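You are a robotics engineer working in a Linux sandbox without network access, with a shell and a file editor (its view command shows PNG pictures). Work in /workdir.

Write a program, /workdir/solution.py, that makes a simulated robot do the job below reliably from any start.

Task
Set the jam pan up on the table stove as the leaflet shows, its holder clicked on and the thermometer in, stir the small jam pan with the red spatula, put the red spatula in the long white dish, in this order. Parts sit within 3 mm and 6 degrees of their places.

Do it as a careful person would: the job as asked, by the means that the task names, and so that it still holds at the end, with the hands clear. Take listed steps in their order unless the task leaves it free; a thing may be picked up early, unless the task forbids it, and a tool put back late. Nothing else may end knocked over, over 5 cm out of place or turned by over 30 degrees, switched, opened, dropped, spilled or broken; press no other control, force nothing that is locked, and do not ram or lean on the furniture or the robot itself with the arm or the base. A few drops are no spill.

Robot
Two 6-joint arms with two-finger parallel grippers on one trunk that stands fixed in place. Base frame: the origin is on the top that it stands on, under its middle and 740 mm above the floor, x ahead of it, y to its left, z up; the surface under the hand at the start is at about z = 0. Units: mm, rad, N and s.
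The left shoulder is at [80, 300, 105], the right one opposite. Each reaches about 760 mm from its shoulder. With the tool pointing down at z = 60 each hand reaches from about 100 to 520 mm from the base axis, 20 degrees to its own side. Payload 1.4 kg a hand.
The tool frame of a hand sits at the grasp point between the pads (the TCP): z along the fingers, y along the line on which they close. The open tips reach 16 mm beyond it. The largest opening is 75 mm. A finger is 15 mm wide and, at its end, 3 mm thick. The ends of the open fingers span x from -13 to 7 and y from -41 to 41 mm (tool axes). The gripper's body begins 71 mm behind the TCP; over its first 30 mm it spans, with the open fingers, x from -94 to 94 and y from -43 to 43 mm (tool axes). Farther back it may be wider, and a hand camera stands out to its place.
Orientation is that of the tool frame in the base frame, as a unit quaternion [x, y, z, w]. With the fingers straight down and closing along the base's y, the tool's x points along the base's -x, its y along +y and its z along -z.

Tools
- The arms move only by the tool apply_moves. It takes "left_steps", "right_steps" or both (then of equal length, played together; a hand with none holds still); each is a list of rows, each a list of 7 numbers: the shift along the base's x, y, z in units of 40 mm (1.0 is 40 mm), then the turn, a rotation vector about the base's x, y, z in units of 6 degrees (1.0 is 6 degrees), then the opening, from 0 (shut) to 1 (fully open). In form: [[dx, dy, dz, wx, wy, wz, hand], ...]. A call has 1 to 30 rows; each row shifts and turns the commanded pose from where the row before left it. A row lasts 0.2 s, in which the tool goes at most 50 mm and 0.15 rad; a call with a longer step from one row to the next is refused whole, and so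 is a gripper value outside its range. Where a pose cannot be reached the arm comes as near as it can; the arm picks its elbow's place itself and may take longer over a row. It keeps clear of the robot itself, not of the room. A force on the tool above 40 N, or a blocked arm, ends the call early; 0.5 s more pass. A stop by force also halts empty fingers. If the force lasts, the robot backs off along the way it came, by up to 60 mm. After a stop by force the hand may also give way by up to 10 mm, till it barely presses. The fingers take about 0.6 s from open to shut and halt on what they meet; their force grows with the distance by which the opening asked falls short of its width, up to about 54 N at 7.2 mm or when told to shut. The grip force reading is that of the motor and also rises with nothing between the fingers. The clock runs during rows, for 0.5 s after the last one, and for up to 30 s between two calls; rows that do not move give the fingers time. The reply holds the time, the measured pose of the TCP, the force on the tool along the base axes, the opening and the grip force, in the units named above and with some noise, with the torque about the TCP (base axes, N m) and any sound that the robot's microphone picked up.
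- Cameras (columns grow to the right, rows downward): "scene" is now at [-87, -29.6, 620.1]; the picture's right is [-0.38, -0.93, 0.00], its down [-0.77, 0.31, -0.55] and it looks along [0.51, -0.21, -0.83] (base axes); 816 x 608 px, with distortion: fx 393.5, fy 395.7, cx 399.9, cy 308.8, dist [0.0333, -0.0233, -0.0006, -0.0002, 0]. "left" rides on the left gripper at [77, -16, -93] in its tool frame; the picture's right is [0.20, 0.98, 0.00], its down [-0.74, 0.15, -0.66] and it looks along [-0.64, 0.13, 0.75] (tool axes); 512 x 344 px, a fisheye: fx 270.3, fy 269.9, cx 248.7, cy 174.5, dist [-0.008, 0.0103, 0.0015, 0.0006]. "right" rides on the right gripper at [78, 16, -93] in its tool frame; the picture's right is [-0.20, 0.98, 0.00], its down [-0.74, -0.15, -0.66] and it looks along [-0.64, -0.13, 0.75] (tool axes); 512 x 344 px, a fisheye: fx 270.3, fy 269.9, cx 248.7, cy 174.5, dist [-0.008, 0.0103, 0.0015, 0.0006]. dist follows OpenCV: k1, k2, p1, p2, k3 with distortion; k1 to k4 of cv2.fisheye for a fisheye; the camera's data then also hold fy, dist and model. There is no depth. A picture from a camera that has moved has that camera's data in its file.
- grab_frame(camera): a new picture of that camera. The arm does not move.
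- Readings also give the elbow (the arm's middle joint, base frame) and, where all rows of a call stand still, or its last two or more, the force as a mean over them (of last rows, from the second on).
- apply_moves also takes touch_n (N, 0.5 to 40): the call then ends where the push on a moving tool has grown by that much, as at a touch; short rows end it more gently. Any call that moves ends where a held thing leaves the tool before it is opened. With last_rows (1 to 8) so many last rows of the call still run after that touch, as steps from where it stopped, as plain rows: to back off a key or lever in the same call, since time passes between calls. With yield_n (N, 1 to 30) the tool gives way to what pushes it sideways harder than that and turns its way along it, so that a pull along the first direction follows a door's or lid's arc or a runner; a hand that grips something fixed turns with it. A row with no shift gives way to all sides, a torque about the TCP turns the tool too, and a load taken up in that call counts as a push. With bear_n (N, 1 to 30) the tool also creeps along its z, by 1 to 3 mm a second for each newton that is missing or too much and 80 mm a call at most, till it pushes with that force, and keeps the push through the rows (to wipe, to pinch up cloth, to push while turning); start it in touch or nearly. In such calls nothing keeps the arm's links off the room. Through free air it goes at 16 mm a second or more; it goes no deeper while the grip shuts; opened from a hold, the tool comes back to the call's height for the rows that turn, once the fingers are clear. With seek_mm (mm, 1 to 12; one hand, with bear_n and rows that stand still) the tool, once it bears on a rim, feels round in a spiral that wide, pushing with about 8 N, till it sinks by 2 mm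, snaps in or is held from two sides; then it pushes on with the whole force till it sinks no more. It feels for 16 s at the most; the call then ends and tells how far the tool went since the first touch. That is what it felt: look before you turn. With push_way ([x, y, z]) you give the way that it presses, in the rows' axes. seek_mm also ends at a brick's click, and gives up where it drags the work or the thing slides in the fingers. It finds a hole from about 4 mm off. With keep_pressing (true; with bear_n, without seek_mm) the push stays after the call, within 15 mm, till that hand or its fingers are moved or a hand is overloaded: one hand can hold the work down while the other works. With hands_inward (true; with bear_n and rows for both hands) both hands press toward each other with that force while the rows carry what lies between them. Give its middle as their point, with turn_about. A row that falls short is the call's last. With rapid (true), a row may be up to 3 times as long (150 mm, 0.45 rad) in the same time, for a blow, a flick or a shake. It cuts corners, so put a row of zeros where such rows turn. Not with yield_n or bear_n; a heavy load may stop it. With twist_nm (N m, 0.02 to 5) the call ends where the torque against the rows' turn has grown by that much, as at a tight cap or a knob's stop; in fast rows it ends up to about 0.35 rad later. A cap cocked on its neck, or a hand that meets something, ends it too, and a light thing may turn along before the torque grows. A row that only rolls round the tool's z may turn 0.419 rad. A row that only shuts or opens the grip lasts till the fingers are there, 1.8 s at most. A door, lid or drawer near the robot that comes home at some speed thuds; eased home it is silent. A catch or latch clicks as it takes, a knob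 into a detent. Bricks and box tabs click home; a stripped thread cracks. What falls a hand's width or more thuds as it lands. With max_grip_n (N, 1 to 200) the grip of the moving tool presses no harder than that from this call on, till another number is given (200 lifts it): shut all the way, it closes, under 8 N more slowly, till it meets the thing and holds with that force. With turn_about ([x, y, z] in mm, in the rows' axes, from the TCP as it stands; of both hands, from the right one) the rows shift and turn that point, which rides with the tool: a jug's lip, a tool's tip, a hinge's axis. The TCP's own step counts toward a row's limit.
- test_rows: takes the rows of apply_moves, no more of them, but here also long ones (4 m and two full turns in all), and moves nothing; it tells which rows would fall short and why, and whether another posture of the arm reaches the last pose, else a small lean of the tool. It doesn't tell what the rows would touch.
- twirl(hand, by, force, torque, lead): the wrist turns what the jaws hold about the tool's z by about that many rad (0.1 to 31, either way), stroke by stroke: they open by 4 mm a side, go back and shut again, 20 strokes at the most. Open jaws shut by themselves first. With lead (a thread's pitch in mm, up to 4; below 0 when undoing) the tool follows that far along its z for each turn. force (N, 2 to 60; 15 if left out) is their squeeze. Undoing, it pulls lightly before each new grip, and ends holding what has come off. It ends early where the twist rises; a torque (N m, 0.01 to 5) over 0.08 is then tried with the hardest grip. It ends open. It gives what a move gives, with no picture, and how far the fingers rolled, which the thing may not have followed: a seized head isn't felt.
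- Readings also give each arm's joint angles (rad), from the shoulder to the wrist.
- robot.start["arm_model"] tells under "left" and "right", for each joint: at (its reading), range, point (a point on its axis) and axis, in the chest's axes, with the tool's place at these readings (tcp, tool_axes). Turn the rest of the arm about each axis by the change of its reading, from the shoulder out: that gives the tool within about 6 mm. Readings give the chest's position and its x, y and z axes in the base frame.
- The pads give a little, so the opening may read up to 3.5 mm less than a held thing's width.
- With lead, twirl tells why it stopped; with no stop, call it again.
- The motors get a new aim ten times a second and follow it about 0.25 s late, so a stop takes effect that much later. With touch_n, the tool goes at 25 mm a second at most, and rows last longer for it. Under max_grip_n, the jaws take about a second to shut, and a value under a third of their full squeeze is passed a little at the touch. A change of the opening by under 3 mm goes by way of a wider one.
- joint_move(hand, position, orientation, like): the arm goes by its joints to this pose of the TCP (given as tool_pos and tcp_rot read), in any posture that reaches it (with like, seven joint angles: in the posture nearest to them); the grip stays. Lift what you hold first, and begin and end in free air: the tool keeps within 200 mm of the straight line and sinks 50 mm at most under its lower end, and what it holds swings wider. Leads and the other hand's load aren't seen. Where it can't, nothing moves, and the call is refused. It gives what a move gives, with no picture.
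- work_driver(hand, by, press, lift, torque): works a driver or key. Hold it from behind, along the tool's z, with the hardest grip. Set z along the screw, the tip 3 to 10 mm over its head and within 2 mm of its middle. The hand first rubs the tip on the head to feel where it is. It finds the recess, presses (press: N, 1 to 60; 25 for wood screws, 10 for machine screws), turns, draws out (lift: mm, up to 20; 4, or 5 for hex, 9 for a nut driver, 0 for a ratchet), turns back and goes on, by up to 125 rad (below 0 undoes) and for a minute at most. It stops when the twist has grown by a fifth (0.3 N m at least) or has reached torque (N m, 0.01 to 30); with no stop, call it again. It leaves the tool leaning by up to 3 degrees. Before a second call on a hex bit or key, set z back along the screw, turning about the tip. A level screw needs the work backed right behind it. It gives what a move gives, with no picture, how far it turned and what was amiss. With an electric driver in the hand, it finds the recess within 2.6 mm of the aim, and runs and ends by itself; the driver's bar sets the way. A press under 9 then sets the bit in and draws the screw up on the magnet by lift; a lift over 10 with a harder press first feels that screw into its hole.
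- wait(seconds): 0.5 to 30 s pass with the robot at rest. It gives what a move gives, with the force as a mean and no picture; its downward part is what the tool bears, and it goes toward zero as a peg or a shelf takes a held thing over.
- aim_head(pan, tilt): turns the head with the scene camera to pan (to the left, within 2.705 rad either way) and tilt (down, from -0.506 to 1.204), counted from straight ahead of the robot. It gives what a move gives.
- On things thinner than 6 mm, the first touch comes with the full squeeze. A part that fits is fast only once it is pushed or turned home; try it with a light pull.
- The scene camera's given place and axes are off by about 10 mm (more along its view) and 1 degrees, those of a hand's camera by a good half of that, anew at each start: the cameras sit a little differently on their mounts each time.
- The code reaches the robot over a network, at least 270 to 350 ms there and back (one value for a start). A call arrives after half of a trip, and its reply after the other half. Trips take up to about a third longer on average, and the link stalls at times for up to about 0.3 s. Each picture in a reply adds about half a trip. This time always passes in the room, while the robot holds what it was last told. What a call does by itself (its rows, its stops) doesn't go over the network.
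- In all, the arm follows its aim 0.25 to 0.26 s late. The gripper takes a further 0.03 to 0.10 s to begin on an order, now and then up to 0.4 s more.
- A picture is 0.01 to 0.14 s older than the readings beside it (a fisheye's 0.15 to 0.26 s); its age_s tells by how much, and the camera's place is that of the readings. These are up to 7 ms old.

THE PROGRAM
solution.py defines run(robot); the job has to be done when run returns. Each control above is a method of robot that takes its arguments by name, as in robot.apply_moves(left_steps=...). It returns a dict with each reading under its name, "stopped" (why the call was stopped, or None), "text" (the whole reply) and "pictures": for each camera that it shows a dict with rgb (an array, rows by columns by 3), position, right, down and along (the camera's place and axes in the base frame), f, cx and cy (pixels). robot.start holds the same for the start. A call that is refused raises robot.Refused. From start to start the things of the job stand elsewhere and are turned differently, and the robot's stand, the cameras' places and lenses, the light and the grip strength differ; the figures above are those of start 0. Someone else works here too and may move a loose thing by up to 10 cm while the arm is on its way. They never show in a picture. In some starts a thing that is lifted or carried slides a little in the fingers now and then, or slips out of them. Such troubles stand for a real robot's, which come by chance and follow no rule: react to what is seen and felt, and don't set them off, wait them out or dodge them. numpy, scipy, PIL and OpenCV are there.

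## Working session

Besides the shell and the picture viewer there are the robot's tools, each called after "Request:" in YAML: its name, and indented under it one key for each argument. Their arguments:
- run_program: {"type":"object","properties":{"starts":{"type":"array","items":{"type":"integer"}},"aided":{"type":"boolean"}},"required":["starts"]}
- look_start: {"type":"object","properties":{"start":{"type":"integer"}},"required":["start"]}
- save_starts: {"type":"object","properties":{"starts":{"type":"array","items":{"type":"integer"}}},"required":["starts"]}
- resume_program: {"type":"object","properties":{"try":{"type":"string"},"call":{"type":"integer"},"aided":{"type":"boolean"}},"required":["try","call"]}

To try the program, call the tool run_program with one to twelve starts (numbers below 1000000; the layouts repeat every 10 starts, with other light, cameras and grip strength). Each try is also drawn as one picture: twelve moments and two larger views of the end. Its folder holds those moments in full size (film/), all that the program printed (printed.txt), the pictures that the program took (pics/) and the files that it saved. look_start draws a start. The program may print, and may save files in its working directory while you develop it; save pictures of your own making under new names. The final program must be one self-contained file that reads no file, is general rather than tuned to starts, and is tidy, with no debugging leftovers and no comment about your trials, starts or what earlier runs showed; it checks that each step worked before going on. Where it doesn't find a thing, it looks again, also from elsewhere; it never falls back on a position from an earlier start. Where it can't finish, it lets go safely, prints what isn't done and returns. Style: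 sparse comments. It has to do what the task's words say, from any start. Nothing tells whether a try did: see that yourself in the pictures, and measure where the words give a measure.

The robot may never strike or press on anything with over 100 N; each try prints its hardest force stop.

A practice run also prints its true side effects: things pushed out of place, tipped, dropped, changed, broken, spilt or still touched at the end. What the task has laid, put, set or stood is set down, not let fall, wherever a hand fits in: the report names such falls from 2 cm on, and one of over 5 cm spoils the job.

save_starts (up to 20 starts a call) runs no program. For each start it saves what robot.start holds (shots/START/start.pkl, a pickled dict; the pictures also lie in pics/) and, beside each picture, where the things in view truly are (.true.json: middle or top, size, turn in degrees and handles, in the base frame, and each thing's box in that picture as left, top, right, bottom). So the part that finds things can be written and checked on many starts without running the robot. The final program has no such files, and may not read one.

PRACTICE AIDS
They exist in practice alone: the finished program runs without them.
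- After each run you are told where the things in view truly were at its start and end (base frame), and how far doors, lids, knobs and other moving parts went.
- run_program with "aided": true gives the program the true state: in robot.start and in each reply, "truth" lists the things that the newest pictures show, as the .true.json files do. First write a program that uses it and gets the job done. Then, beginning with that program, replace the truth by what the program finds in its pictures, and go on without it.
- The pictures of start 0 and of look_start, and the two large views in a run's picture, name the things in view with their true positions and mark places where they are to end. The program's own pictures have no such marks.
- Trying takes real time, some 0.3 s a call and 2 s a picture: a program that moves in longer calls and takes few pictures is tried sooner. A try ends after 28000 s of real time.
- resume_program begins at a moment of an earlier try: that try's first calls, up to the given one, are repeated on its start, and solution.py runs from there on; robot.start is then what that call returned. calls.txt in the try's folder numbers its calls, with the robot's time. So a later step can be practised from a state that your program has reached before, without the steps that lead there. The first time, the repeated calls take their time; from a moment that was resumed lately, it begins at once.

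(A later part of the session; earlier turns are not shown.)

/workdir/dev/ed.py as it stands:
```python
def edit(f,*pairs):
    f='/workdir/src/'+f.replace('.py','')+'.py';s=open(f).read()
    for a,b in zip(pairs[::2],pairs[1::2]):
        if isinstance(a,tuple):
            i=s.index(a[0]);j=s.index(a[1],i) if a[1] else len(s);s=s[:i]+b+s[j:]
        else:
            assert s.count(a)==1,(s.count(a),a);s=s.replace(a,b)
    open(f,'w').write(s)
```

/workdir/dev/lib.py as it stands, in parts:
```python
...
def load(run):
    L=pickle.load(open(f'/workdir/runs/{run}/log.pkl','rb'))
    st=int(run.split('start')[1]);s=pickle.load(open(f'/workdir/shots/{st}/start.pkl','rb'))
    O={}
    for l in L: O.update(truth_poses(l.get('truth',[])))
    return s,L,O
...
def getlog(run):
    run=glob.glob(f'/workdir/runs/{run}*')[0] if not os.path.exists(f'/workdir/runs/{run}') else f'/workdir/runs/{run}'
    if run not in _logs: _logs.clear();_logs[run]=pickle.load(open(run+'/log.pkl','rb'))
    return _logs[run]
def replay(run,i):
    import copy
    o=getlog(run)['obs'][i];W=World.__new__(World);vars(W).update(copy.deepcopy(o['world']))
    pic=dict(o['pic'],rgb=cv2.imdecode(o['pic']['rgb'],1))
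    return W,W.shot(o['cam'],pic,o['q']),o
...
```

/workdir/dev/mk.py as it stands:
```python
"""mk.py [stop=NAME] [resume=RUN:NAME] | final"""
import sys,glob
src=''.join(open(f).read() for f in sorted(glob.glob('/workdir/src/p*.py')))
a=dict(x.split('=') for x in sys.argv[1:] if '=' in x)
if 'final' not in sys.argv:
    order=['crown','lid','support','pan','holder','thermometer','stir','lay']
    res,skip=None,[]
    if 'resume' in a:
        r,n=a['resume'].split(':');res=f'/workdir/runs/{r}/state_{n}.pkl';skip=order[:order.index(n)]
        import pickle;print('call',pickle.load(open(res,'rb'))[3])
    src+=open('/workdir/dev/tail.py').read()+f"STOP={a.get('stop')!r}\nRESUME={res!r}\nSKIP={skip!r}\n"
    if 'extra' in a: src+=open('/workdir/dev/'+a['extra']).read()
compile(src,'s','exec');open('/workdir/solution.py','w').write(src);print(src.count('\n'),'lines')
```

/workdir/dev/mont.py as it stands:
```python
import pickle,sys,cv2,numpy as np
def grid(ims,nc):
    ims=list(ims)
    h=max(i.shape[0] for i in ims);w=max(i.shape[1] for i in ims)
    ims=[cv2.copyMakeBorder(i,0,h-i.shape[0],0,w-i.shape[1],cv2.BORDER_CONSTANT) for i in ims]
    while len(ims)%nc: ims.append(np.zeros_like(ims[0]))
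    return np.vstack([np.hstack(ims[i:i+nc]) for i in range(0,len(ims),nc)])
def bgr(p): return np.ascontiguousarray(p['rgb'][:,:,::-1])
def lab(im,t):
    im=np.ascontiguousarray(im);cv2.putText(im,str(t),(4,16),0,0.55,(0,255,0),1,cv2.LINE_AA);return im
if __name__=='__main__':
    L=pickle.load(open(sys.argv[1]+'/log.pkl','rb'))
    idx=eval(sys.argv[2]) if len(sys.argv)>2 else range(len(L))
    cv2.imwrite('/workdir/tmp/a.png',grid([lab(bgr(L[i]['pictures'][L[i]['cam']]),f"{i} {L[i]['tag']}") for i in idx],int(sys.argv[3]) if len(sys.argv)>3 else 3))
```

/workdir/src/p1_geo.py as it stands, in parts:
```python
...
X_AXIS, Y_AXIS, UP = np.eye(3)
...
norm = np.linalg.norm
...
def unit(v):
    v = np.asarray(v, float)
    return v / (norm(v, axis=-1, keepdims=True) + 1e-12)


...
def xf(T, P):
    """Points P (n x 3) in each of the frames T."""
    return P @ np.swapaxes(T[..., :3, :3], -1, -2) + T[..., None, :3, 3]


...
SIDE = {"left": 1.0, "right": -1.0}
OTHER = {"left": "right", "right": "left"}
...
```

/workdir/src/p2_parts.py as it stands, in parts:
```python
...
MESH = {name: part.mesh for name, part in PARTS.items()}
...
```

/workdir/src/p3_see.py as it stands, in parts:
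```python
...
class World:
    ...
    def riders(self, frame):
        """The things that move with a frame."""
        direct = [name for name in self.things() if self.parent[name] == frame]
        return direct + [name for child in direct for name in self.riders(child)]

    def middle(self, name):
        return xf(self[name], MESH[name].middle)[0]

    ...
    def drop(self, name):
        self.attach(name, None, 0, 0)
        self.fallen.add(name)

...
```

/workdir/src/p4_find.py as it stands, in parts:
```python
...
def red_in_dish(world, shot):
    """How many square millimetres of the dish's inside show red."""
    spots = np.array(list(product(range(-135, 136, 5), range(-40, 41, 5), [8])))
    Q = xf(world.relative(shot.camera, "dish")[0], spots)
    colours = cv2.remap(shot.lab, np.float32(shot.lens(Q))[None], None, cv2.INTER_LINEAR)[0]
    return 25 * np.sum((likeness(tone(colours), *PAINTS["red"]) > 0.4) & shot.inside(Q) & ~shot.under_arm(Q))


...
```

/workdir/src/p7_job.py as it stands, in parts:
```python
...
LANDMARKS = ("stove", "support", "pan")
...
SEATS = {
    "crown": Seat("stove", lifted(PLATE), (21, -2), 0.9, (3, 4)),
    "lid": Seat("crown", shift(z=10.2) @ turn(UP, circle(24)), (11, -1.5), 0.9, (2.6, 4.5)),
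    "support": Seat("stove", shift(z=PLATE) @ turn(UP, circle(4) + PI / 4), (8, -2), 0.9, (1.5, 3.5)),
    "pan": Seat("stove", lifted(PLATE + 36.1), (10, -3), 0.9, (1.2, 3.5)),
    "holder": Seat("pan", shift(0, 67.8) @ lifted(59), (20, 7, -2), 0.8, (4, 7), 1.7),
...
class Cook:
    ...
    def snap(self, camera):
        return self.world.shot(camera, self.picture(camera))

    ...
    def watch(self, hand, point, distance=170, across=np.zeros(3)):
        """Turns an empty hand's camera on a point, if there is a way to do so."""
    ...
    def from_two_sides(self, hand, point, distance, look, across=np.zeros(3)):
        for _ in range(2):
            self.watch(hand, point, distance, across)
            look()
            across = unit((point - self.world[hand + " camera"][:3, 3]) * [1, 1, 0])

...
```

```bash
cd /workdir && cat src/p3_see.py
```

```text
# Pictures

# Middle and width of each paint in log lightness and in Lab chroma over lightness.
PAINTS = {
    "black": ([3.1, 0.03, 0.11], [0.6, 0.2, 0.28]), "brass": ([3.9, 0.13, 0.67], [1.0, 0.24, 0.18]),
    "cream": ([4.15, -0.01, 0.18], [0.9, 0.1, 0.15]), "purple": ([3.95, 0.14, -0.02], [0.8, 0.11, 0.22]),
    "red": ([3.8, 0.76, 0.52], [0.9, 0.33, 0.28]), "steel": ([4.1, 0.02, 0.09], [0.8, 0.11, 0.18]),
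    "white": ([4.35, 0.0, 0.12], [0.65, 0.09, 0.15])}
Fit = namedtuple("Fit", "T information score border count share centre")


def tone(lab):
    light = np.maximum(lab[..., :1], 0) + 16
    return np.concatenate([np.log(light), lab[..., 1:] / light], -1)


def likeness(tones, middle, width):
    return 1 / (1 + np.sum(((tones - np.float32(middle)) / np.float32(width)) ** 2, -1) ** 2)


def white_balance(pictures):
    """Gains that bring the brightest pale spots of a camera's pictures to a standard off-white."""
    rgb = np.concatenate([cv2.blur(np.float32(picture["rgb"]), (3, 3))[::3, ::3].reshape(-1, 3) for picture in pictures])
    rgb = rgb[(rgb.max(1) < 250) & (rgb.min(1) > 0.62 * rgb.max(1))]
    return np.array([0.74, 0.72, 0.66]) / np.median(rgb[rgb[:, 1] >= np.percentile(rgb[:, 1], 92)], axis=0)


def behind(P, tris):
    """Which points a closed mesh hides; both are given in the camera's frame."""
    a, b, c = tris[:, 0], tris[:, 1], tris[:, 2]
    out = np.zeros(len(P), bool)
    rays = unit(tris.reshape(-1, 3))
    axis = unit(rays.min(0) + rays.max(0))
    widest = (rays @ axis).min()
    near = unit(P) @ axis >= (widest if widest > 0 else -1)
    if near.any():
        volume = np.sum(a * np.cross(b, c), 1)
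        k = volume < -1e-3
        Q = np.float32(P[near] - 0.6 * unit(P[near]))
        u, v, w = (Q @ np.float32(np.cross(m[k], n[k]) / volume[k, None]).T for m, n in ((b, c), (c, a), (a, b)))
        out[near] = ((u >= 0) & (v >= 0) & (w >= 0) & (u + v + w > 1)).any(1)
    return out


def camera_pose(picture):
    axes = np.array([picture["right"], picture["down"], picture["along"]], float).T
    return pose(Rotation.from_matrix(axes).as_matrix(), picture["position"])


class Shot:
    """One picture with its lens, and what of the robot stands in its view."""

    def __init__(self, camera, picture, gains):
        self.camera, self.T, self.q = camera, camera_pose(picture), {}
        rgb = np.float32(picture["rgb"] * gains).clip(0, 1)
        self.lab = cv2.GaussianBlur(cv2.cvtColor(rgb, cv2.COLOR_RGB2Lab), (0, 0), 0.6)
        self.f = np.array([picture["f"], picture.get("fy", picture["f"])], float)
        self.c = np.array([picture["cx"], picture["cy"]], float)
        self.k = np.r_[np.asarray(picture.get("dist", []), float), np.zeros(5)][:5]
        self.fisheye = picture.get("model") == "fisheye"
        self.size = np.array(self.lab.shape[1::-1])
        self.gripper = np.zeros(self.lab.shape[:2], np.uint8)
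        self.robot_tris, self.balls = [], np.zeros((0, 4))

    def lens(self, P):
        k = self.k
        if self.fisheye:
            r = np.hypot(P[..., 0], P[..., 1]) + 1e-9
            t = np.arctan2(r, P[..., 2])
            s = np.minimum(t, 1.3) ** 2
            u = P[..., :2] * (t * (1 + s * (k[0] + s * (k[1] + s * (k[2] + s * k[3])))) / r)[..., None]
        else:
            x, y = (P[..., i] / np.maximum(P[..., 2], 1e-3) for i in (0, 1))
            s = np.minimum(x * x + y * y, 2.5)
            g = 1 + s * (k[0] + s * (k[1] + s * k[4]))
            u = np.stack([x * g + 2 * k[2] * x * y + k[3] * (s + 2 * x * x),
                          y * g + 2 * k[3] * x * y + k[2] * (s + 2 * y * y)], -1)
        return u * self.f + self.c

    def inside(self, P, border=4):
        uv = self.lens(P)
        ok = (P[..., 2] > 20) & (uv > border).all(-1) & (uv < self.size - 1 - border).all(-1)
        return ok & (norm(uv - self.c, axis=-1) < (284 - border if self.fisheye else 1.4 * self.f[0]))

    def under_gripper(self, uv):
        u, v = np.moveaxis(np.clip(np.rint(uv), 0, self.size - 1).astype(int), -1, 0)
        return self.gripper[v, u] > 0

    def under_arm(self, P):
        centres, radii = self.balls[:, :3], self.balls[:, 3] + 6
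        along = unit(P) @ centres.T
        return ((np.sum(centres ** 2, 1) - along ** 2 < radii ** 2) & (along > radii)
                & (along < norm(P, axis=-1, keepdims=True))).any(-1)


class Outline:
    """The visible edge points of a mesh at the pose T in the camera's frame."""

    def __init__(self, shot, mesh, T, screens=(), most=500, near=False):
        P, D, N, paints = mesh.edge_points(inv(T)[:3, 3], 2.5 / shot.f[0], most)
        Q = xf(T, P)
        k = np.flatnonzero(~behind(Q, xf(T, mesh.tris)))
        whole = len(k)
        k = k[shot.inside(Q[k])]
        k = k[~shot.under_arm(Q[k])]
        k = k[~(shot.under_gripper(shot.lens(Q[k])) & ((paints[k] == "black") | (norm(Q[k], axis=1) > 140)))]
        for tris in screens:
            k = k[~behind(Q[k], tris)]
        self.shot, self.count, self.share = shot, len(k), len(k) / max(whole, 1)
        self.P, self.paints, self.rim, self.range = P[k], paints[k], N[k].any(1), norm(Q[k], axis=1)
        self.uv = shot.lens(Q[k])
        slope = np.stack([(shot.lens(Q[k] + 0.01 * axis) - self.uv) / 0.01 for axis in T[:3, :3].T], -1)
        along = unit(np.einsum("ijk,ik->ij", slope, D[k]))
        normal = along[:, ::-1] * [-1, 1]
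        g = np.einsum("ij,ijk->ik", normal, slope)
        outward = np.where(np.sum(g * N[k], 1) < 0, -1, 1)[:, None]
        self.along, self.normal, self.J = along, normal * outward, np.c_[g, np.cross(self.P, g)] * outward

    def scan(self, reach):
        """Contrast, likeness to the wanted edge and lightness at each half pixel across each point."""
        at = self.uv[:, None] + np.arange(-reach - 2, reach + 2.1, 0.5)[:, None] * self.normal[:, None]
        a, b, c = (cv2.remap(self.shot.lab, np.float32(at + side * self.along[:, None]), None, cv2.INTER_CUBIC,
                             borderMode=cv2.BORDER_REPLICATE) for side in (-1.2, 0, 1.2))
        lab, askew = (a + b + c) / 3, np.sum((a - c)[:, 4:-4] ** 2, 2)
        contrast = norm(lab[:, 6:-2] + lab[:, 5:-3] - lab[:, 3:-5] - lab[:, 2:-6], axis=2) / 3
        like = self.likeness(lab)
        within, without = like[:, :-8], like[:, 8:]
        match = np.where(self.rim[:, None], within * (1 - 0.4 * without), np.maximum(within, without))
        contrast[self.shot.under_gripper(at[:, 4:-4]) & (self.range[:, None] > 140)] = 0
        return contrast, contrast ** 2 / (contrast ** 2 + askew + 2.5) * (0.3 + 0.7 * match), lab[..., 0]

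    def border(self):
        """How clearly the paint ends at the silhouette."""
        at = self.uv[:, None] + np.array([-3, -2, -1, 2.5, 4])[:, None] * self.normal[:, None]
        like = self.likeness(cv2.remap(self.shot.lab, np.float32(at), None, cv2.INTER_LINEAR))
        step = (like[:, :3].max(1) - like[:, 3:].mean(1)).clip(0.03)
        groups = [self.rim & (self.paints == paint) for paint in set(self.paints)]
        logs = [np.log(step[k].mean()) for k in groups if k.sum() > 0.12 * self.rim.sum()]
        return np.exp(np.mean(logs)) if logs else 0.0

    def likeness(self, lab):
        return likeness(tone(lab), *np.moveaxis(np.array([PAINTS[paint] for paint in self.paints])[:, None], 2, 0))

    def offsets(self, width):
        """How far the best nearby edge lies from each point, in pixels, and how good it is."""
        contrast, quality, light = self.scan(5)
        steps = np.arange(-4.5, 4.6, 0.5)
        a, b, c = contrast[:, :-2], contrast[:, 1:-1], contrast[:, 2:]
        quality = quality[:, 1:-1] * ((b >= a) & (b > c))
        best = np.argmax(quality * b ** 0.3 * np.exp(-0.5 * (steps / width) ** 2), 1)
        a, b, c, quality = (v[np.arange(self.count), best] for v in (a, b, c, quality))
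        within, without = (light[np.arange(self.count), best + k] + 16 for k in (1, 9))
        bleed = 0.4 * self.shot.fisheye * (within - without) / (within + without)
        return steps[best] + np.clip(0.25 * (a - c) / np.minimum(a - 2 * b + c, -1e-6), -0.3, 0.3) - bleed, quality


def search(outline, scatter, penalty):
    """The twist, drawn from about scatter, that lays an outline best on the picture's edges."""
    root = np.linalg.cholesky(scatter)
    reach = int(min(3 * norm(outline.J @ root) / outline.count ** 0.5 + 3, 70))
    quality = outline.scan(reach)[1]
    keep = np.arange(0, outline.count, 1 + outline.count // 200)
    quality, J = quality[keep], outline.J[keep]
    mean, rows = np.zeros(6), np.arange(len(keep))[:, None]
    for _ in range(6):
        blur = max(0.5 * norm(J @ root) / len(keep) ** 0.5, 0.5)
        soft = gaussian_filter1d(maximum_filter1d(quality, 2 * int(blur) + 1), blur)
        soft[:, [0, -1]] = soft.mean(1, keepdims=True)
        x = mean + RANDOM.normal(size=(900, 6)) @ root.T
        columns = np.clip(2 * (J @ x.T + reach) + 0.5, 0, 4 * reach).astype(int)
        best = x[np.argsort(penalty(x) - soft[rows, columns].mean(0))[:40]]
        mean, root = best.mean(0), np.linalg.cholesky(1.2 * np.cov(best.T) + 1e-6 * scatter)
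    return mean


def align(trace, T0, cov):
    """Fits a pose near T0 to a picture; trace gives the outline for a pose."""
    T, scatter, prior = T0, cov, np.linalg.inv(cov)
    outline = trace(T)
    while outline.count >= 12 and np.sum(outline.J @ scatter * outline.J) > outline.count:
        x0 = six(inv(T0) @ T)
        T = T @ twist(search(outline, scatter, lambda x: 0.002 * np.sum((x + x0) @ prior * (x + x0), 1)))
        outline, scatter = trace(T), scatter * 0.12
    for width in (2.0, 1.2):
        if outline.count < 12:
            return None
        r, quality = outline.offsets(width)
        sigma = np.hypot(0.4, 0.3 * outline.shot.f[0] / outline.range)
        x0, x = six(inv(T0) @ T), np.zeros(6)
        for _ in range(4):
            agree = 1 / (1 + ((r - outline.J @ x) / (width * sigma)) ** 2)
            weight = quality * agree / sigma ** 2 * 1.2 / outline.count ** 0.5
            information = outline.J.T @ (outline.J * weight[:, None])
            x = np.linalg.solve(information + prior, outline.J.T @ (weight * r) - prior @ x0)
        score = np.mean(quality * np.exp(-0.5 * ((r - outline.J @ x) / (2 * sigma)) ** 2))
        T = T @ twist(x)
        fit = Fit(T, information, score, outline.border(), outline.count, outline.share, outline.P.mean(0))
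        outline = trace(T) if width > 1.5 else outline
    return fit


# What the robot believes

class World:
    """A tree of frames (cameras, arms, things) whose errors share one Kalman filter."""

    def __init__(self, start):
        names = ["scene camera", *MESH] + [h + part for h in SIDE for part in ("", " base", " joints", " sag", " camera")]
        self.slot = {name: slice(6 * i, 6 * i + 6) for i, name in enumerate(names)}
        self.P = np.zeros((6 * len(names),) * 2)
        self.local, self.parent, self.values = {}, {}, {}
        self.q, self.link_q, self.opening, self.gains = {}, {}, {}, {}
        self.clicked, self.fallen = False, set()
        self.put("scene camera", camera_pose(start["pictures"]["scene"]), spread([8, 8, 14], 0.8))
        for hand in SIDE:
            self.q[hand] = self.link_q[hand] = read_joints(start, hand)
            self.opening[hand] = start[hand + "_opening"]
            for part, mean, deviation in ((" joints", [0, 0.5, 0.5, 0, 0, 0], [0.45, 0.7, 0.7, 2.6, 1.8, 2.6]),
                                          (" sag", [0, 0.04, 0, 0.3, 0.7, 0.5], [0.01, 0.04, 0.04, 0.2, 0.2, 0.3])):
                self.values[hand + part] = np.radians(mean)
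                self.P[self.slot[hand + part], self.slot[hand + part]] = np.diag(np.radians(deviation) ** 2)
            self.put(hand + " base", turn(Y_AXIS, -DEG), spread([11, 3.5, 3], [0.25, 0.5, 0.05]))
            self.put(hand, np.eye(4), TOOL_NOISE, hand + " base")
            self.put(hand + " camera", MOUNT[hand], spread([4, 4, 8], 0.5), hand)

    def put(self, name, local, cov, parent=None):
        s = self.slot[name]
        self.local[name], self.parent[name] = local, parent
        self.P[s], self.P[:, s] = 0, 0
        self.P[s, s] = cov

    def chain(self, name):
        """A frame's pose, and how its twist in the base frame depends on the filter's state."""
        if name is None:
            return np.eye(4), np.zeros((6, len(self.P)))
        T, J = self.chain(self.parent[name])
        if name in SIDE:
            frames = link_frames(name, self.posture(name))
            J[:, self.slot[name + " joints"]] = adjoint(T) @ joint_twists(name, frames)
            J[:, self.slot[name + " sag"]] = J[:, self.slot[name + " joints"]] * own_load(name, self.q[name])
            T = T @ frames[-1] @ TOOL_OFFSET
        T = T @ self.local[name]
        J[:, self.slot[name]] = adjoint(T)
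        return T, J

    def __getitem__(self, name):
        if name in SIDE:
            return self.tool(name, self.posture(name))
        return self[self.parent[name]] @ self.local[name] if name else np.eye(4)

    def bend(self, hand, q):
        """How far the joints truly stand beyond their readings."""
        return self.values[hand + " joints"] + self.values[hand + " sag"] * own_load(hand, q)

    def posture(self, hand):
        return self.link_q[hand] + self.bend(hand, self.q[hand])

    def tool(self, hand, q):
        return self.local[hand + " base"] @ fk(hand, q) @ TOOL_OFFSET @ self.local[hand]

    def reach(self, hand, T):
        """Postures for true tool poses, and their least distance to a limit (below 0: out of reach)."""
        q, room = ik(hand, inv(self.local[hand + " base"]) @ T @ inv(TOOL_OFFSET @ self.local[hand]))
        motors = q - self.values[hand + " joints"]
        return q, np.minimum(np.minimum(motors - Q_LOW, Q_HIGH - motors).min(-1), room / 100)

    def balls(self, hand, q, carried=np.zeros((0, 4))):
        return xf_balls(self.local[hand + " base"], arm_balls(hand, q, carried))

    def read(self, reply):
        for hand in SIDE:
            self.moved(hand, read_joints(reply, hand))
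            self.opening[hand] = reply[hand + "_opening"]
        for sound in re.findall(r"\b(snap|pop)\b", reply["text"]):
            self.clicked = sound == "snap"

    def moved(self, hand, q):
        s, keep = self.slot[hand], np.exp(-np.abs(q - self.q[hand]).max() / 0.5)
        self.q[hand], self.link_q[hand] = q, np.clip(self.link_q[hand], q - BACKLASH, q + BACKLASH)
        self.local[hand] = twist(keep * six(self.local[hand]))
        self.P[s] *= keep
        self.P[:, s] *= keep
        self.P[s, s] += (1 - keep ** 2) * TOOL_NOISE

    def things(self):
        return [name for name in MESH if name in self.local]

    def holder_of(self, name):
        return self.parent[name] if self.parent[name] in SIDE else None

    def riders(self, frame):
        """The things that move with a frame."""
        direct = [name for name in self.things() if self.parent[name] == frame]
        return direct + [name for child in direct for name in self.riders(child)]

    def middle(self, name):
        return xf(self[name], MESH[name].middle)[0]

    def looseness(self, name, mm, degrees):
        """A thing's own covariance for sliding on what it stands on, or between the fingers."""
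        if self.parent[name] in SIDE:
            A, cov = adjoint(inv(self.local[name])), spread([mm, 0.3 * mm, mm], [0.5 * degrees, degrees, 0.5 * degrees])
        else:
            A = adjoint(inv(self[name]) @ pose(p=self.middle(name)))
            height, tilt = np.minimum((7, 7) if name in self.fallen else PARTS[name].slack, (mm, degrees))
            cov = spread([mm, mm, height], [tilt, tilt, degrees])
        return A @ cov @ A.T

    def enter(self, name, T, mm, degrees, parent=None):
        self.put(name, inv(self[parent]) @ T, 0, parent)
        self.loosen(name, mm, degrees)

    def attach(self, name, parent, mm, degrees, spin=0.0):
        """Lets a thing ride on another frame, turned about its own axis by spin."""
        T, H, _ = self.relative(parent, name)
        F = np.eye(len(self.P))
        F[self.slot[name]] = adjoint(turn(UP, -spin)) @ H
        self.local[name], self.parent[name], self.P = T @ turn(UP, spin), parent, F @ self.P @ F.T
        self.loosen(name, mm, degrees)

    def drop(self, name):
        self.attach(name, None, 0, 0)
        self.fallen.add(name)

    def loosen(self, name, mm, degrees):
        self.P[self.slot[name], self.slot[name]] += self.looseness(name, mm, degrees)

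    def relative(self, frame, name):
        """A thing's pose in a frame, how its own twist depends on the state, and that twist's covariance."""
        (A, JA), (B, JB) = self.chain(frame), self.chain(name)
        H = adjoint(inv(B)) @ (JB - JA)
        return inv(A) @ B, H, H @ self.P @ H.T + spread(0.01, 0.001)

    def believe(self, shot, name, fit):
        """Takes in a fit, allowing for its bias along and across the line of sight."""
        ray, bias = (fit.centre if name in LONG else MESH[name].middle) - inv(fit.T)[:3, 3], spread(0, 0.15)
        bias[:3, :3] = 0.013 ** 2 * np.outer(ray, ray) + 0.0008 ** 2 * (ray @ ray) * np.eye(3)
        if name in LONG:
            axis, unseen = unit(np.cross(ray, UP)), 1.1 - fit.share
            for mode in (np.r_[0.08 * ray, 0, 0, 0], 0.2 * np.r_[np.cross(fit.centre, axis), axis]):
                bias += unseen ** 2 * np.outer(mode, mode)
        self.correct(shot.camera, name, fit.T, np.linalg.solve(np.eye(6) + fit.information @ bias, fit.information))

    def correct(self, frame, name, measured, information):
        for _ in range(3):
            T, H, S = self.relative(frame, name)
            error = six(inv(T) @ measured)
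            weight = np.linalg.solve(np.eye(6) + information @ S, information)
            if error @ weight @ error < 30:
                break
            self.loosen(name, max(norm(error[:3]), 1), max(norm(error[3:]) / DEG, 1))
        gain = self.P @ H.T @ weight
        self.P -= gain @ H @ self.P
        self.P = (self.P + self.P.T) / 2
        step = gain @ error
        for key in self.local:
            self.local[key] = self.local[key] @ twist(step[self.slot[key]])
        for key in self.values:
            self.values[key] = self.values[key] + step[self.slot[key]]

    def fingers(self, hand):
        return {side: shift(0, side * self.opening[hand] / 2) for side in FINGERS}

    def find_mount(self, hand, pictures):
        """Measures where a hand's camera sits from the outline of its open fingers."""
        mesh = Mesh(*((xf(T, FINGERS[side].tris.reshape(-1, 3)), np.arange(FINGERS[side].tris.size // 3).reshape(-1, 3),
                       "black") for side, T in self.fingers(hand).items()))
        mesh.sharp[:] = False
        cuff, A = Mesh(box(-80, 8, -70, 70, -130, -44, "black")), adjoint(MOUNT[hand])
        fits = [align(lambda T: Outline(shot, mesh, T, [xf(T, cuff.tris)], 900), inv(MOUNT[hand]),
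                      A @ spread([4, 4, 8], 0.4) @ A.T)
                for shot in 2 * [Shot(hand, picture, self.gains[hand]) for picture in pictures]]
        fit = max(filter(None, fits), key=lambda fit: fit.score)
        self.put(hand + " camera", inv(fit.T), spread(0.25, 0.08), hand)

    def shot(self, camera, picture, q=None):
        shot = Shot(camera + " camera", picture, self.gains[camera])
        shot.q = dict(q or self.q)
        self.recall(shot)
        view = inv(shot.T)
        for hand in SIDE:
            tool = view @ self[hand]
            tris = [xf(tool @ T, FINGERS[side].tris) for side, T in self.fingers(hand).items()]
            shot.robot_tris += tris
            balls = xf_balls(view, self.balls(hand, self.posture(hand)))
            shot.balls = np.r_[shot.balls, balls[:10] if hand == camera else balls]
            if hand == camera:
                for corners in np.concatenate(tris + [xf(tool, PALM.tris)]):
                    rim = np.concatenate(np.linspace(corners, np.roll(corners, -1, 0), 8, axis=1))
                    if (rim[:, 2] > 5).any():
                        cv2.fillPoly(shot.gripper, [np.int32(np.rint(shot.lens(rim[rim[:, 2] > 5])))], 1)
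                shot.gripper = cv2.dilate(shot.gripper, np.ones((7, 7), np.uint8))
        return shot

    def recall(self, shot):
        """Goes back to the arms' postures of an earlier picture."""
        for hand in SIDE:
            self.moved(hand, shot.q[hand])
        shot.T = self[shot.camera]
        return shot

    def screens(self, shot, name):
        view = inv(shot.T)
        return shot.robot_tris + [xf(view @ self[other], MESH[other].tris) for other in self.things() if other != name]

    def tracer(self, shot, name):
        screens = self.screens(shot, name)
        return lambda T: Outline(shot, MESH[name], T, screens)

    def measure(self, shot, name, wide=True):
        T, _, S = self.relative(shot.camera, name)
        trace = self.tracer(shot, name)
        fit = align(trace, T, 2 * S + self.looseness(name, 0.7, 0.7))
        hand = self.holder_of(name)
        snug = self.parent[name] in ("pan", "holder") or hand and (
            MESH[name].radius < 50 or name in LONG and shot.camera.startswith(hand))
        if wide and not snug and fit and fit.share > 0.3 and merit(name, fit) < 0.95:
            other = align(trace, T, 2 * S + self.looseness(name, 7, 5))
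            if merit(name, other) > max(merit(name, fit) + 0.13, 0.55) and other.share > 0.3:
                return other
        return fit

    def observe(self, shot, names=None):
        """Corrects the beliefs by a picture, beginning with what shows best; gives the fits that were believed."""
        names, seen = [name for name in dict.fromkeys(names or MESH) if name in self.local], {}
        fits = {name: self.measure(shot, name) for name in names}
        order = sorted((name for name in names if fits[name]), key=lambda name: -evidence(name, fits[name]))
        for name in order:
            fit = self.measure(shot, name) if seen else fits[name]
            T, _, S = self.relative(shot.camera, name)
            doubt = np.trace(S[:3, :3]) ** 0.5
            least, share = (0.4, 0.25) if self.holder_of(name) else (np.interp(doubt, (3, 6), (0.42, 0.55)), 0.45)
            if merit(name, fit) > least and fit.share > min(0.15 + 2 * doubt / MESH[name].radius, share):
                self.loosen(name, 0.1, 0.1)
                self.believe(shot, name, fit)
                seen[name], shot.T = fit, self[shot.camera]
        return seen


def merit(name, fit):
    """How well a fit matches; about 1 where the thing truly is."""
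    return fit.score * fit.border ** 0.35 / PARTS[name].clarity if fit else 0.0


def evidence(name, fit):
    return (merit(name, fit) - 0.5) * (fit.count * fit.share) ** 0.5
```

```bash
cd /workdir/dev && cat lib.py y.py && cat > red.py <<'E'
from lib import *
import sys,glob,os
for d in sorted(glob.glob('/workdir/runs/'+sys.argv[1]+'*')):
    r=os.path.basename(d); L=getlog(r)
    out=[]
    obs=L['obs']
    last=max(i for i,o in enumerate(obs) if o.get('names')==['dish'])
    for i in range(last+1,len(obs)):
        if obs[i].get('names'): continue
        W,shot=replay(r,i)[:2]
        out.append((i,obs[i]['cam'][0],int(red_in_dish(W,shot))))
    print(r,out)
E
python red.py 020
```

```text
import os
os.environ['OMP_NUM_THREADS']='1';os.environ['OPENBLAS_NUM_THREADS']='1'
import glob,pickle,sys,time,json
for f in sorted(glob.glob('/workdir/src/p*.py')): exec(compile(open(f).read(),f,'exec'))
from mont import grid,bgr,lab as label
cv2.setNumThreads(1)
np.set_printoptions(precision=2,suppress=True,linewidth=190)
TRUE={'stove':('table stove',[0,-6,35.5]),'crown':('brass burner crown',[0,0,8]),'lid':('small burner lid',[0,0,8]),'support':('pan support',[0,0,21.5]),
   'pan':('small jam pan',[0,3.2,37.5]),'holder':('thermometer holder',[0,0,16]),'thermometer':('sugar thermometer',[0,0,102.5]),'spatula':('red spatula',[0,0,125]),
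   'tool board':('tool board',[0,0,20]),'pan board':('pan board',[0,0,5]),'dish':('stove dish',[0,0,4])}
def truth_poses(tr):
    tr={t['name']:t for t in tr};out={}
    for n,(name,c) in TRUE.items():
        if name not in tr: continue
        t=tr[name]
        if n=='dish': out[n]=shift(*t['top'][:2])@turn(UP,t['yaw']*DEG);continue
        p=np.array(t['centre'],float);p[2]=np.mean(t['foot_top_z'])
        R=rot([0,0,(t['yaw']+45*(n=='support'))*DEG])@rot([t['tilt']*DEG*(1 if n=='holder' else -1),0,0])
        out[n]=pose(R,p-R@c)
    return out
def sixd(T): return six(T)*[1,1,1,1/DEG,1/DEG,1/DEG]
def rgb_of(shot): return (255*np.clip(cv2.cvtColor(shot.lab,cv2.COLOR_Lab2BGR),0,1)**.7).astype(np.uint8)
def overlay(W,shot,k=2,names=None):
    im=cv2.resize(rgb_of(shot),None,fx=k,fy=k,interpolation=cv2.INTER_CUBIC)
    for n in names or W.things():
        o=W.tracer(shot,n)(W.relative(shot.camera,n)[0])
        for u in (o.uv+.5)*k-.5: cv2.circle(im,tuple((u*16).astype(int)),8,(0,255,0),-1,cv2.LINE_AA,4)
    return im
def closeup(shot,T,o,P,rad,size=380):
    X=xf(T,np.array([P],float))[0];uv=shot.lens(X);r=rad*shot.f[0]/norm(X)
    k=size/(2*r)*(-1 if shot.fisheye else 1);A=np.array([[k,0,size/2-k*uv[0]],[0,k,size/2-k*uv[1]]])
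    im=cv2.warpAffine(rgb_of(shot),A,(size,size),flags=cv2.INTER_CUBIC)
    for u in (o.uv if o else []): cv2.circle(im,tuple(((A[:,:2]@u+A[:,2])*16).astype(int)),12,(0,255,0),-1,cv2.LINE_AA,4)
    return im
def show(im,name='a'): cv2.imwrite(f'/workdir/tmp/{name}.png',im)
def load(run):
    L=pickle.load(open(f'/workdir/runs/{run}/log.pkl','rb'))
    st=int(run.split('start')[1]);s=pickle.load(open(f'/workdir/shots/{st}/start.pkl','rb'))
    O={}
    for l in L: O.update(truth_poses(l.get('truth',[])))
    return s,L,O
_logs={}
def getlog(run):
    run=glob.glob(f'/workdir/runs/{run}*')[0] if not os.path.exists(f'/workdir/runs/{run}') else f'/workdir/runs/{run}'
    if run not in _logs: _logs.clear();_logs[run]=pickle.load(open(run+'/log.pkl','rb'))
    return _logs[run]
def replay(run,i):
    import copy
    o=getlog(run)['obs'][i];W=World.__new__(World);vars(W).update(copy.deepcopy(o['world']))
    pic=dict(o['pic'],rgb=cv2.imdecode(o['pic']['rgb'],1))
    return W,W.shot(o['cam'],pic,o['q']),o
def planner_at(run,i):
    W=replay(run,i)[0];P=Planner(W);st=pickle.load(open(glob.glob(f'/workdir/runs/{run}/state_crown.pkl')[0],'rb'));vars(P).update(st[1]);P.map_room();return W,P
"""y.py run/i ... : whole pictures with the prior belief drawn"""
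from lib import *
ims=[]
for a in sys.argv[1:]:
    if '/' in a: run,a=a.split('/')
    W,sh,o=replay(run,int(a));im=overlay(W,sh,1,(o.get('names') or list(W.things()))[:2]+W.riders('left')+W.riders('right'))
    if sh.fisheye: im=np.ascontiguousarray(im[::-1,::-1])
    else: im=np.ascontiguousarray(im[40:384,150:662])
    ims.append(label(im,run[-2:]+'/'+a))
while len(ims)%3 and len(ims)>3: ims.append(0*ims[0])
show(np.vstack([np.hstack(ims[i:i+3]) for i in range(0,len(ims),3)]))
020_start40 [(160, 'r', 2300), (161, 's', 1975)]
020_start41 [(120, 'r', 2350), (121, 's', 0)]
020_start42 [(170, 'r', 2650), (171, 's', 1650)]
020_start44 [(120, 'r', 1400), (121, 's', 1575), (122, 's', 1575), (123, 'l', 0), (124, 'r', 1375), (125, 's', 1850), (126, 'l', 0), (127, 'r', 2550), (128, 's', 0), (129, 'l', 1350), (130, 'r', 2500), (131, 's', 0), (132, 'l', 0), (133, 'r', 0), (134, 's', 0), (135, 'l', 0), (136, 'r', 0), (137, 'r', 2525), (138, 's', 0)]
020_start45 [(116, 'r', 2000), (117, 's', 2275)]
020_start48 [(158, 'r', 2250), (159, 's', 2775)]
```

```bash
cd /workdir/dev && python y.py 020_start44/120 124 127 137 121 130
```

```text
(no output)
```

View /workdir/tmp/a.png

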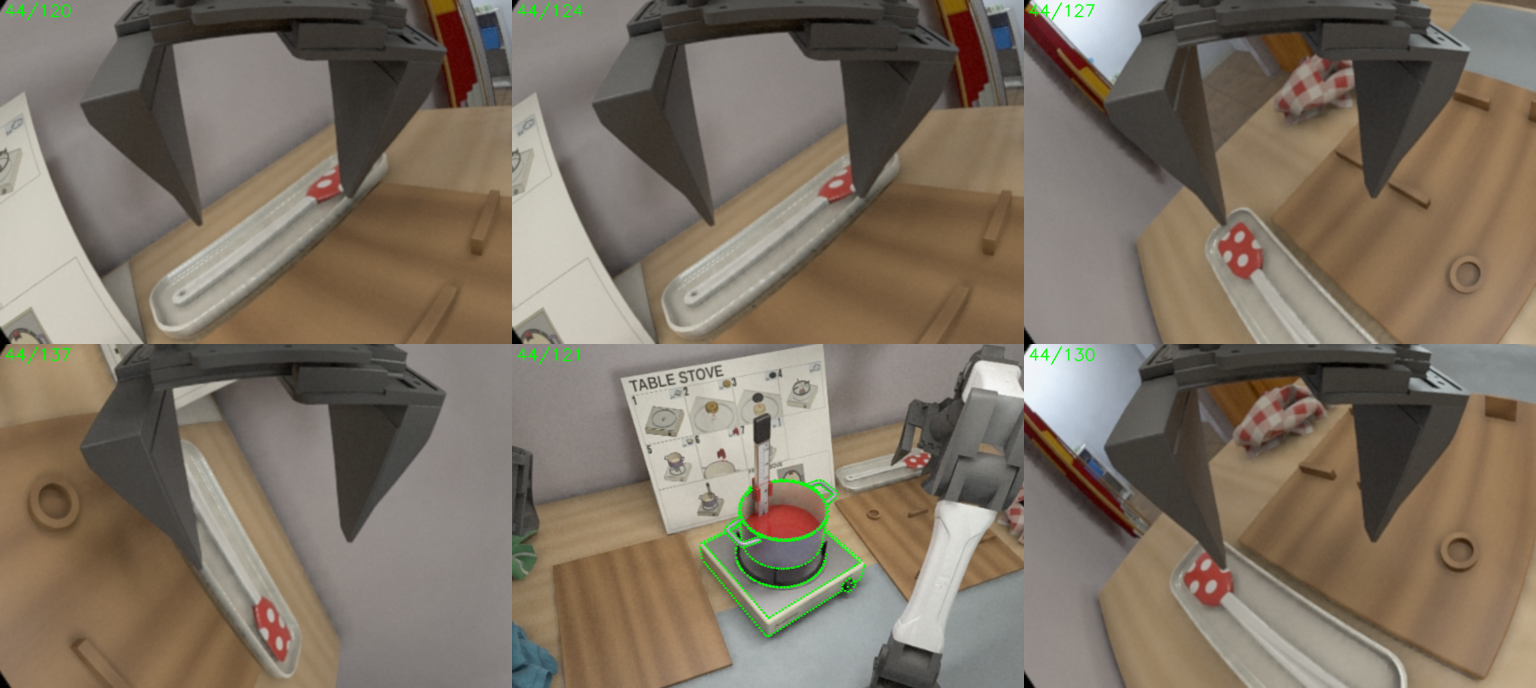

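```bash
cd /workdir/dev && cat > e.py <<'E'
from ed import edit
edit('p7_job',
('    def from_two_sides','    def survey'),'''    def sides(self, hand, point, distance, across=np.zeros(3), count=2):
        """Shows a point to a hand's camera from one side after another."""
        for _ in range(count):
            self.watch(hand, point, distance, across)
            yield hand
            across = unit((point - self.world[hand + " camera"][:3, 3]) * [1, 1, 0])

''',
'''            self.from_two_sides(other, world.middle(base) + 25 * UP, 150 + 0.8 * MESH[base].radius,
                                partial(look, [name]), world[base][:3, 0])
''','''            for _ in self.sides(other, world.middle(base) + 25 * UP, 150 + 0.8 * MESH[base].radius, world[base][:3, 0]):
                look([name])
''',
'''        self.from_two_sides(near, spot, distance, partial(look, near))
        for hand in far:
            self.watch(hand, spot, distance)
        look(*far, "scene")
''','''        for hand, count in zip(hands, (2, 1)):
            seen |= self.look(self.sides(hand, spot, distance, count=count), names)
''',
'''        near, *far = sorted((hand for hand in SIDE if not world.riders(hand)), key=lambda hand: -SIDE[hand] * spot[1])

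        def look(*cameras):
            seen.update(self.look(cameras, [name, SEATS[name].base, *LANDMARKS, *world.riders(name)]))

''','''        hands = sorted((hand for hand in SIDE if not world.riders(hand)), key=lambda hand: -SIDE[hand] * spot[1])
        names = [name, SEATS[name].base, *LANDMARKS, *world.riders(name)]
''',
'''        return seen

    def bring''','''        return seen | self.look(["scene"], names)

    def bring''',
'''        self.from_two_sides(OTHER[hand], world.middle("pan") + 100 * UP, 220, look, world["spatula"][:3, :2] @ [0.7, 0.7])
''','''        for _ in self.sides(OTHER[hand], world.middle("pan") + 100 * UP, 220, world["spatula"][:3, :2] @ [0.7, 0.7]):
            look()
''',
('''        hand = min(SIDE, key=lambda hand: norm(world[hand][:3, 3] - world.middle("dish")))''','''            world.drop("spatula")'''),
'''        blade = xf(world["spatula"], 40 * UP)[0]
        hand = min(SIDE, key=lambda hand: norm(world[hand][:3, 3] - blade))
        if all(red_in_dish(world, self.snap(camera)) < 1700 for camera in self.sides(hand, blade, 200, count=4)):
''')
E
python e.py && cd .. && python dev/mk.py && df -h . && du -sh runs
```

```text
1992 lines
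Filesystem      Size  Used Avail Use% Mounted on
/dev/vda        252G  6.2G   75G   8% /
4.7G	runs
```

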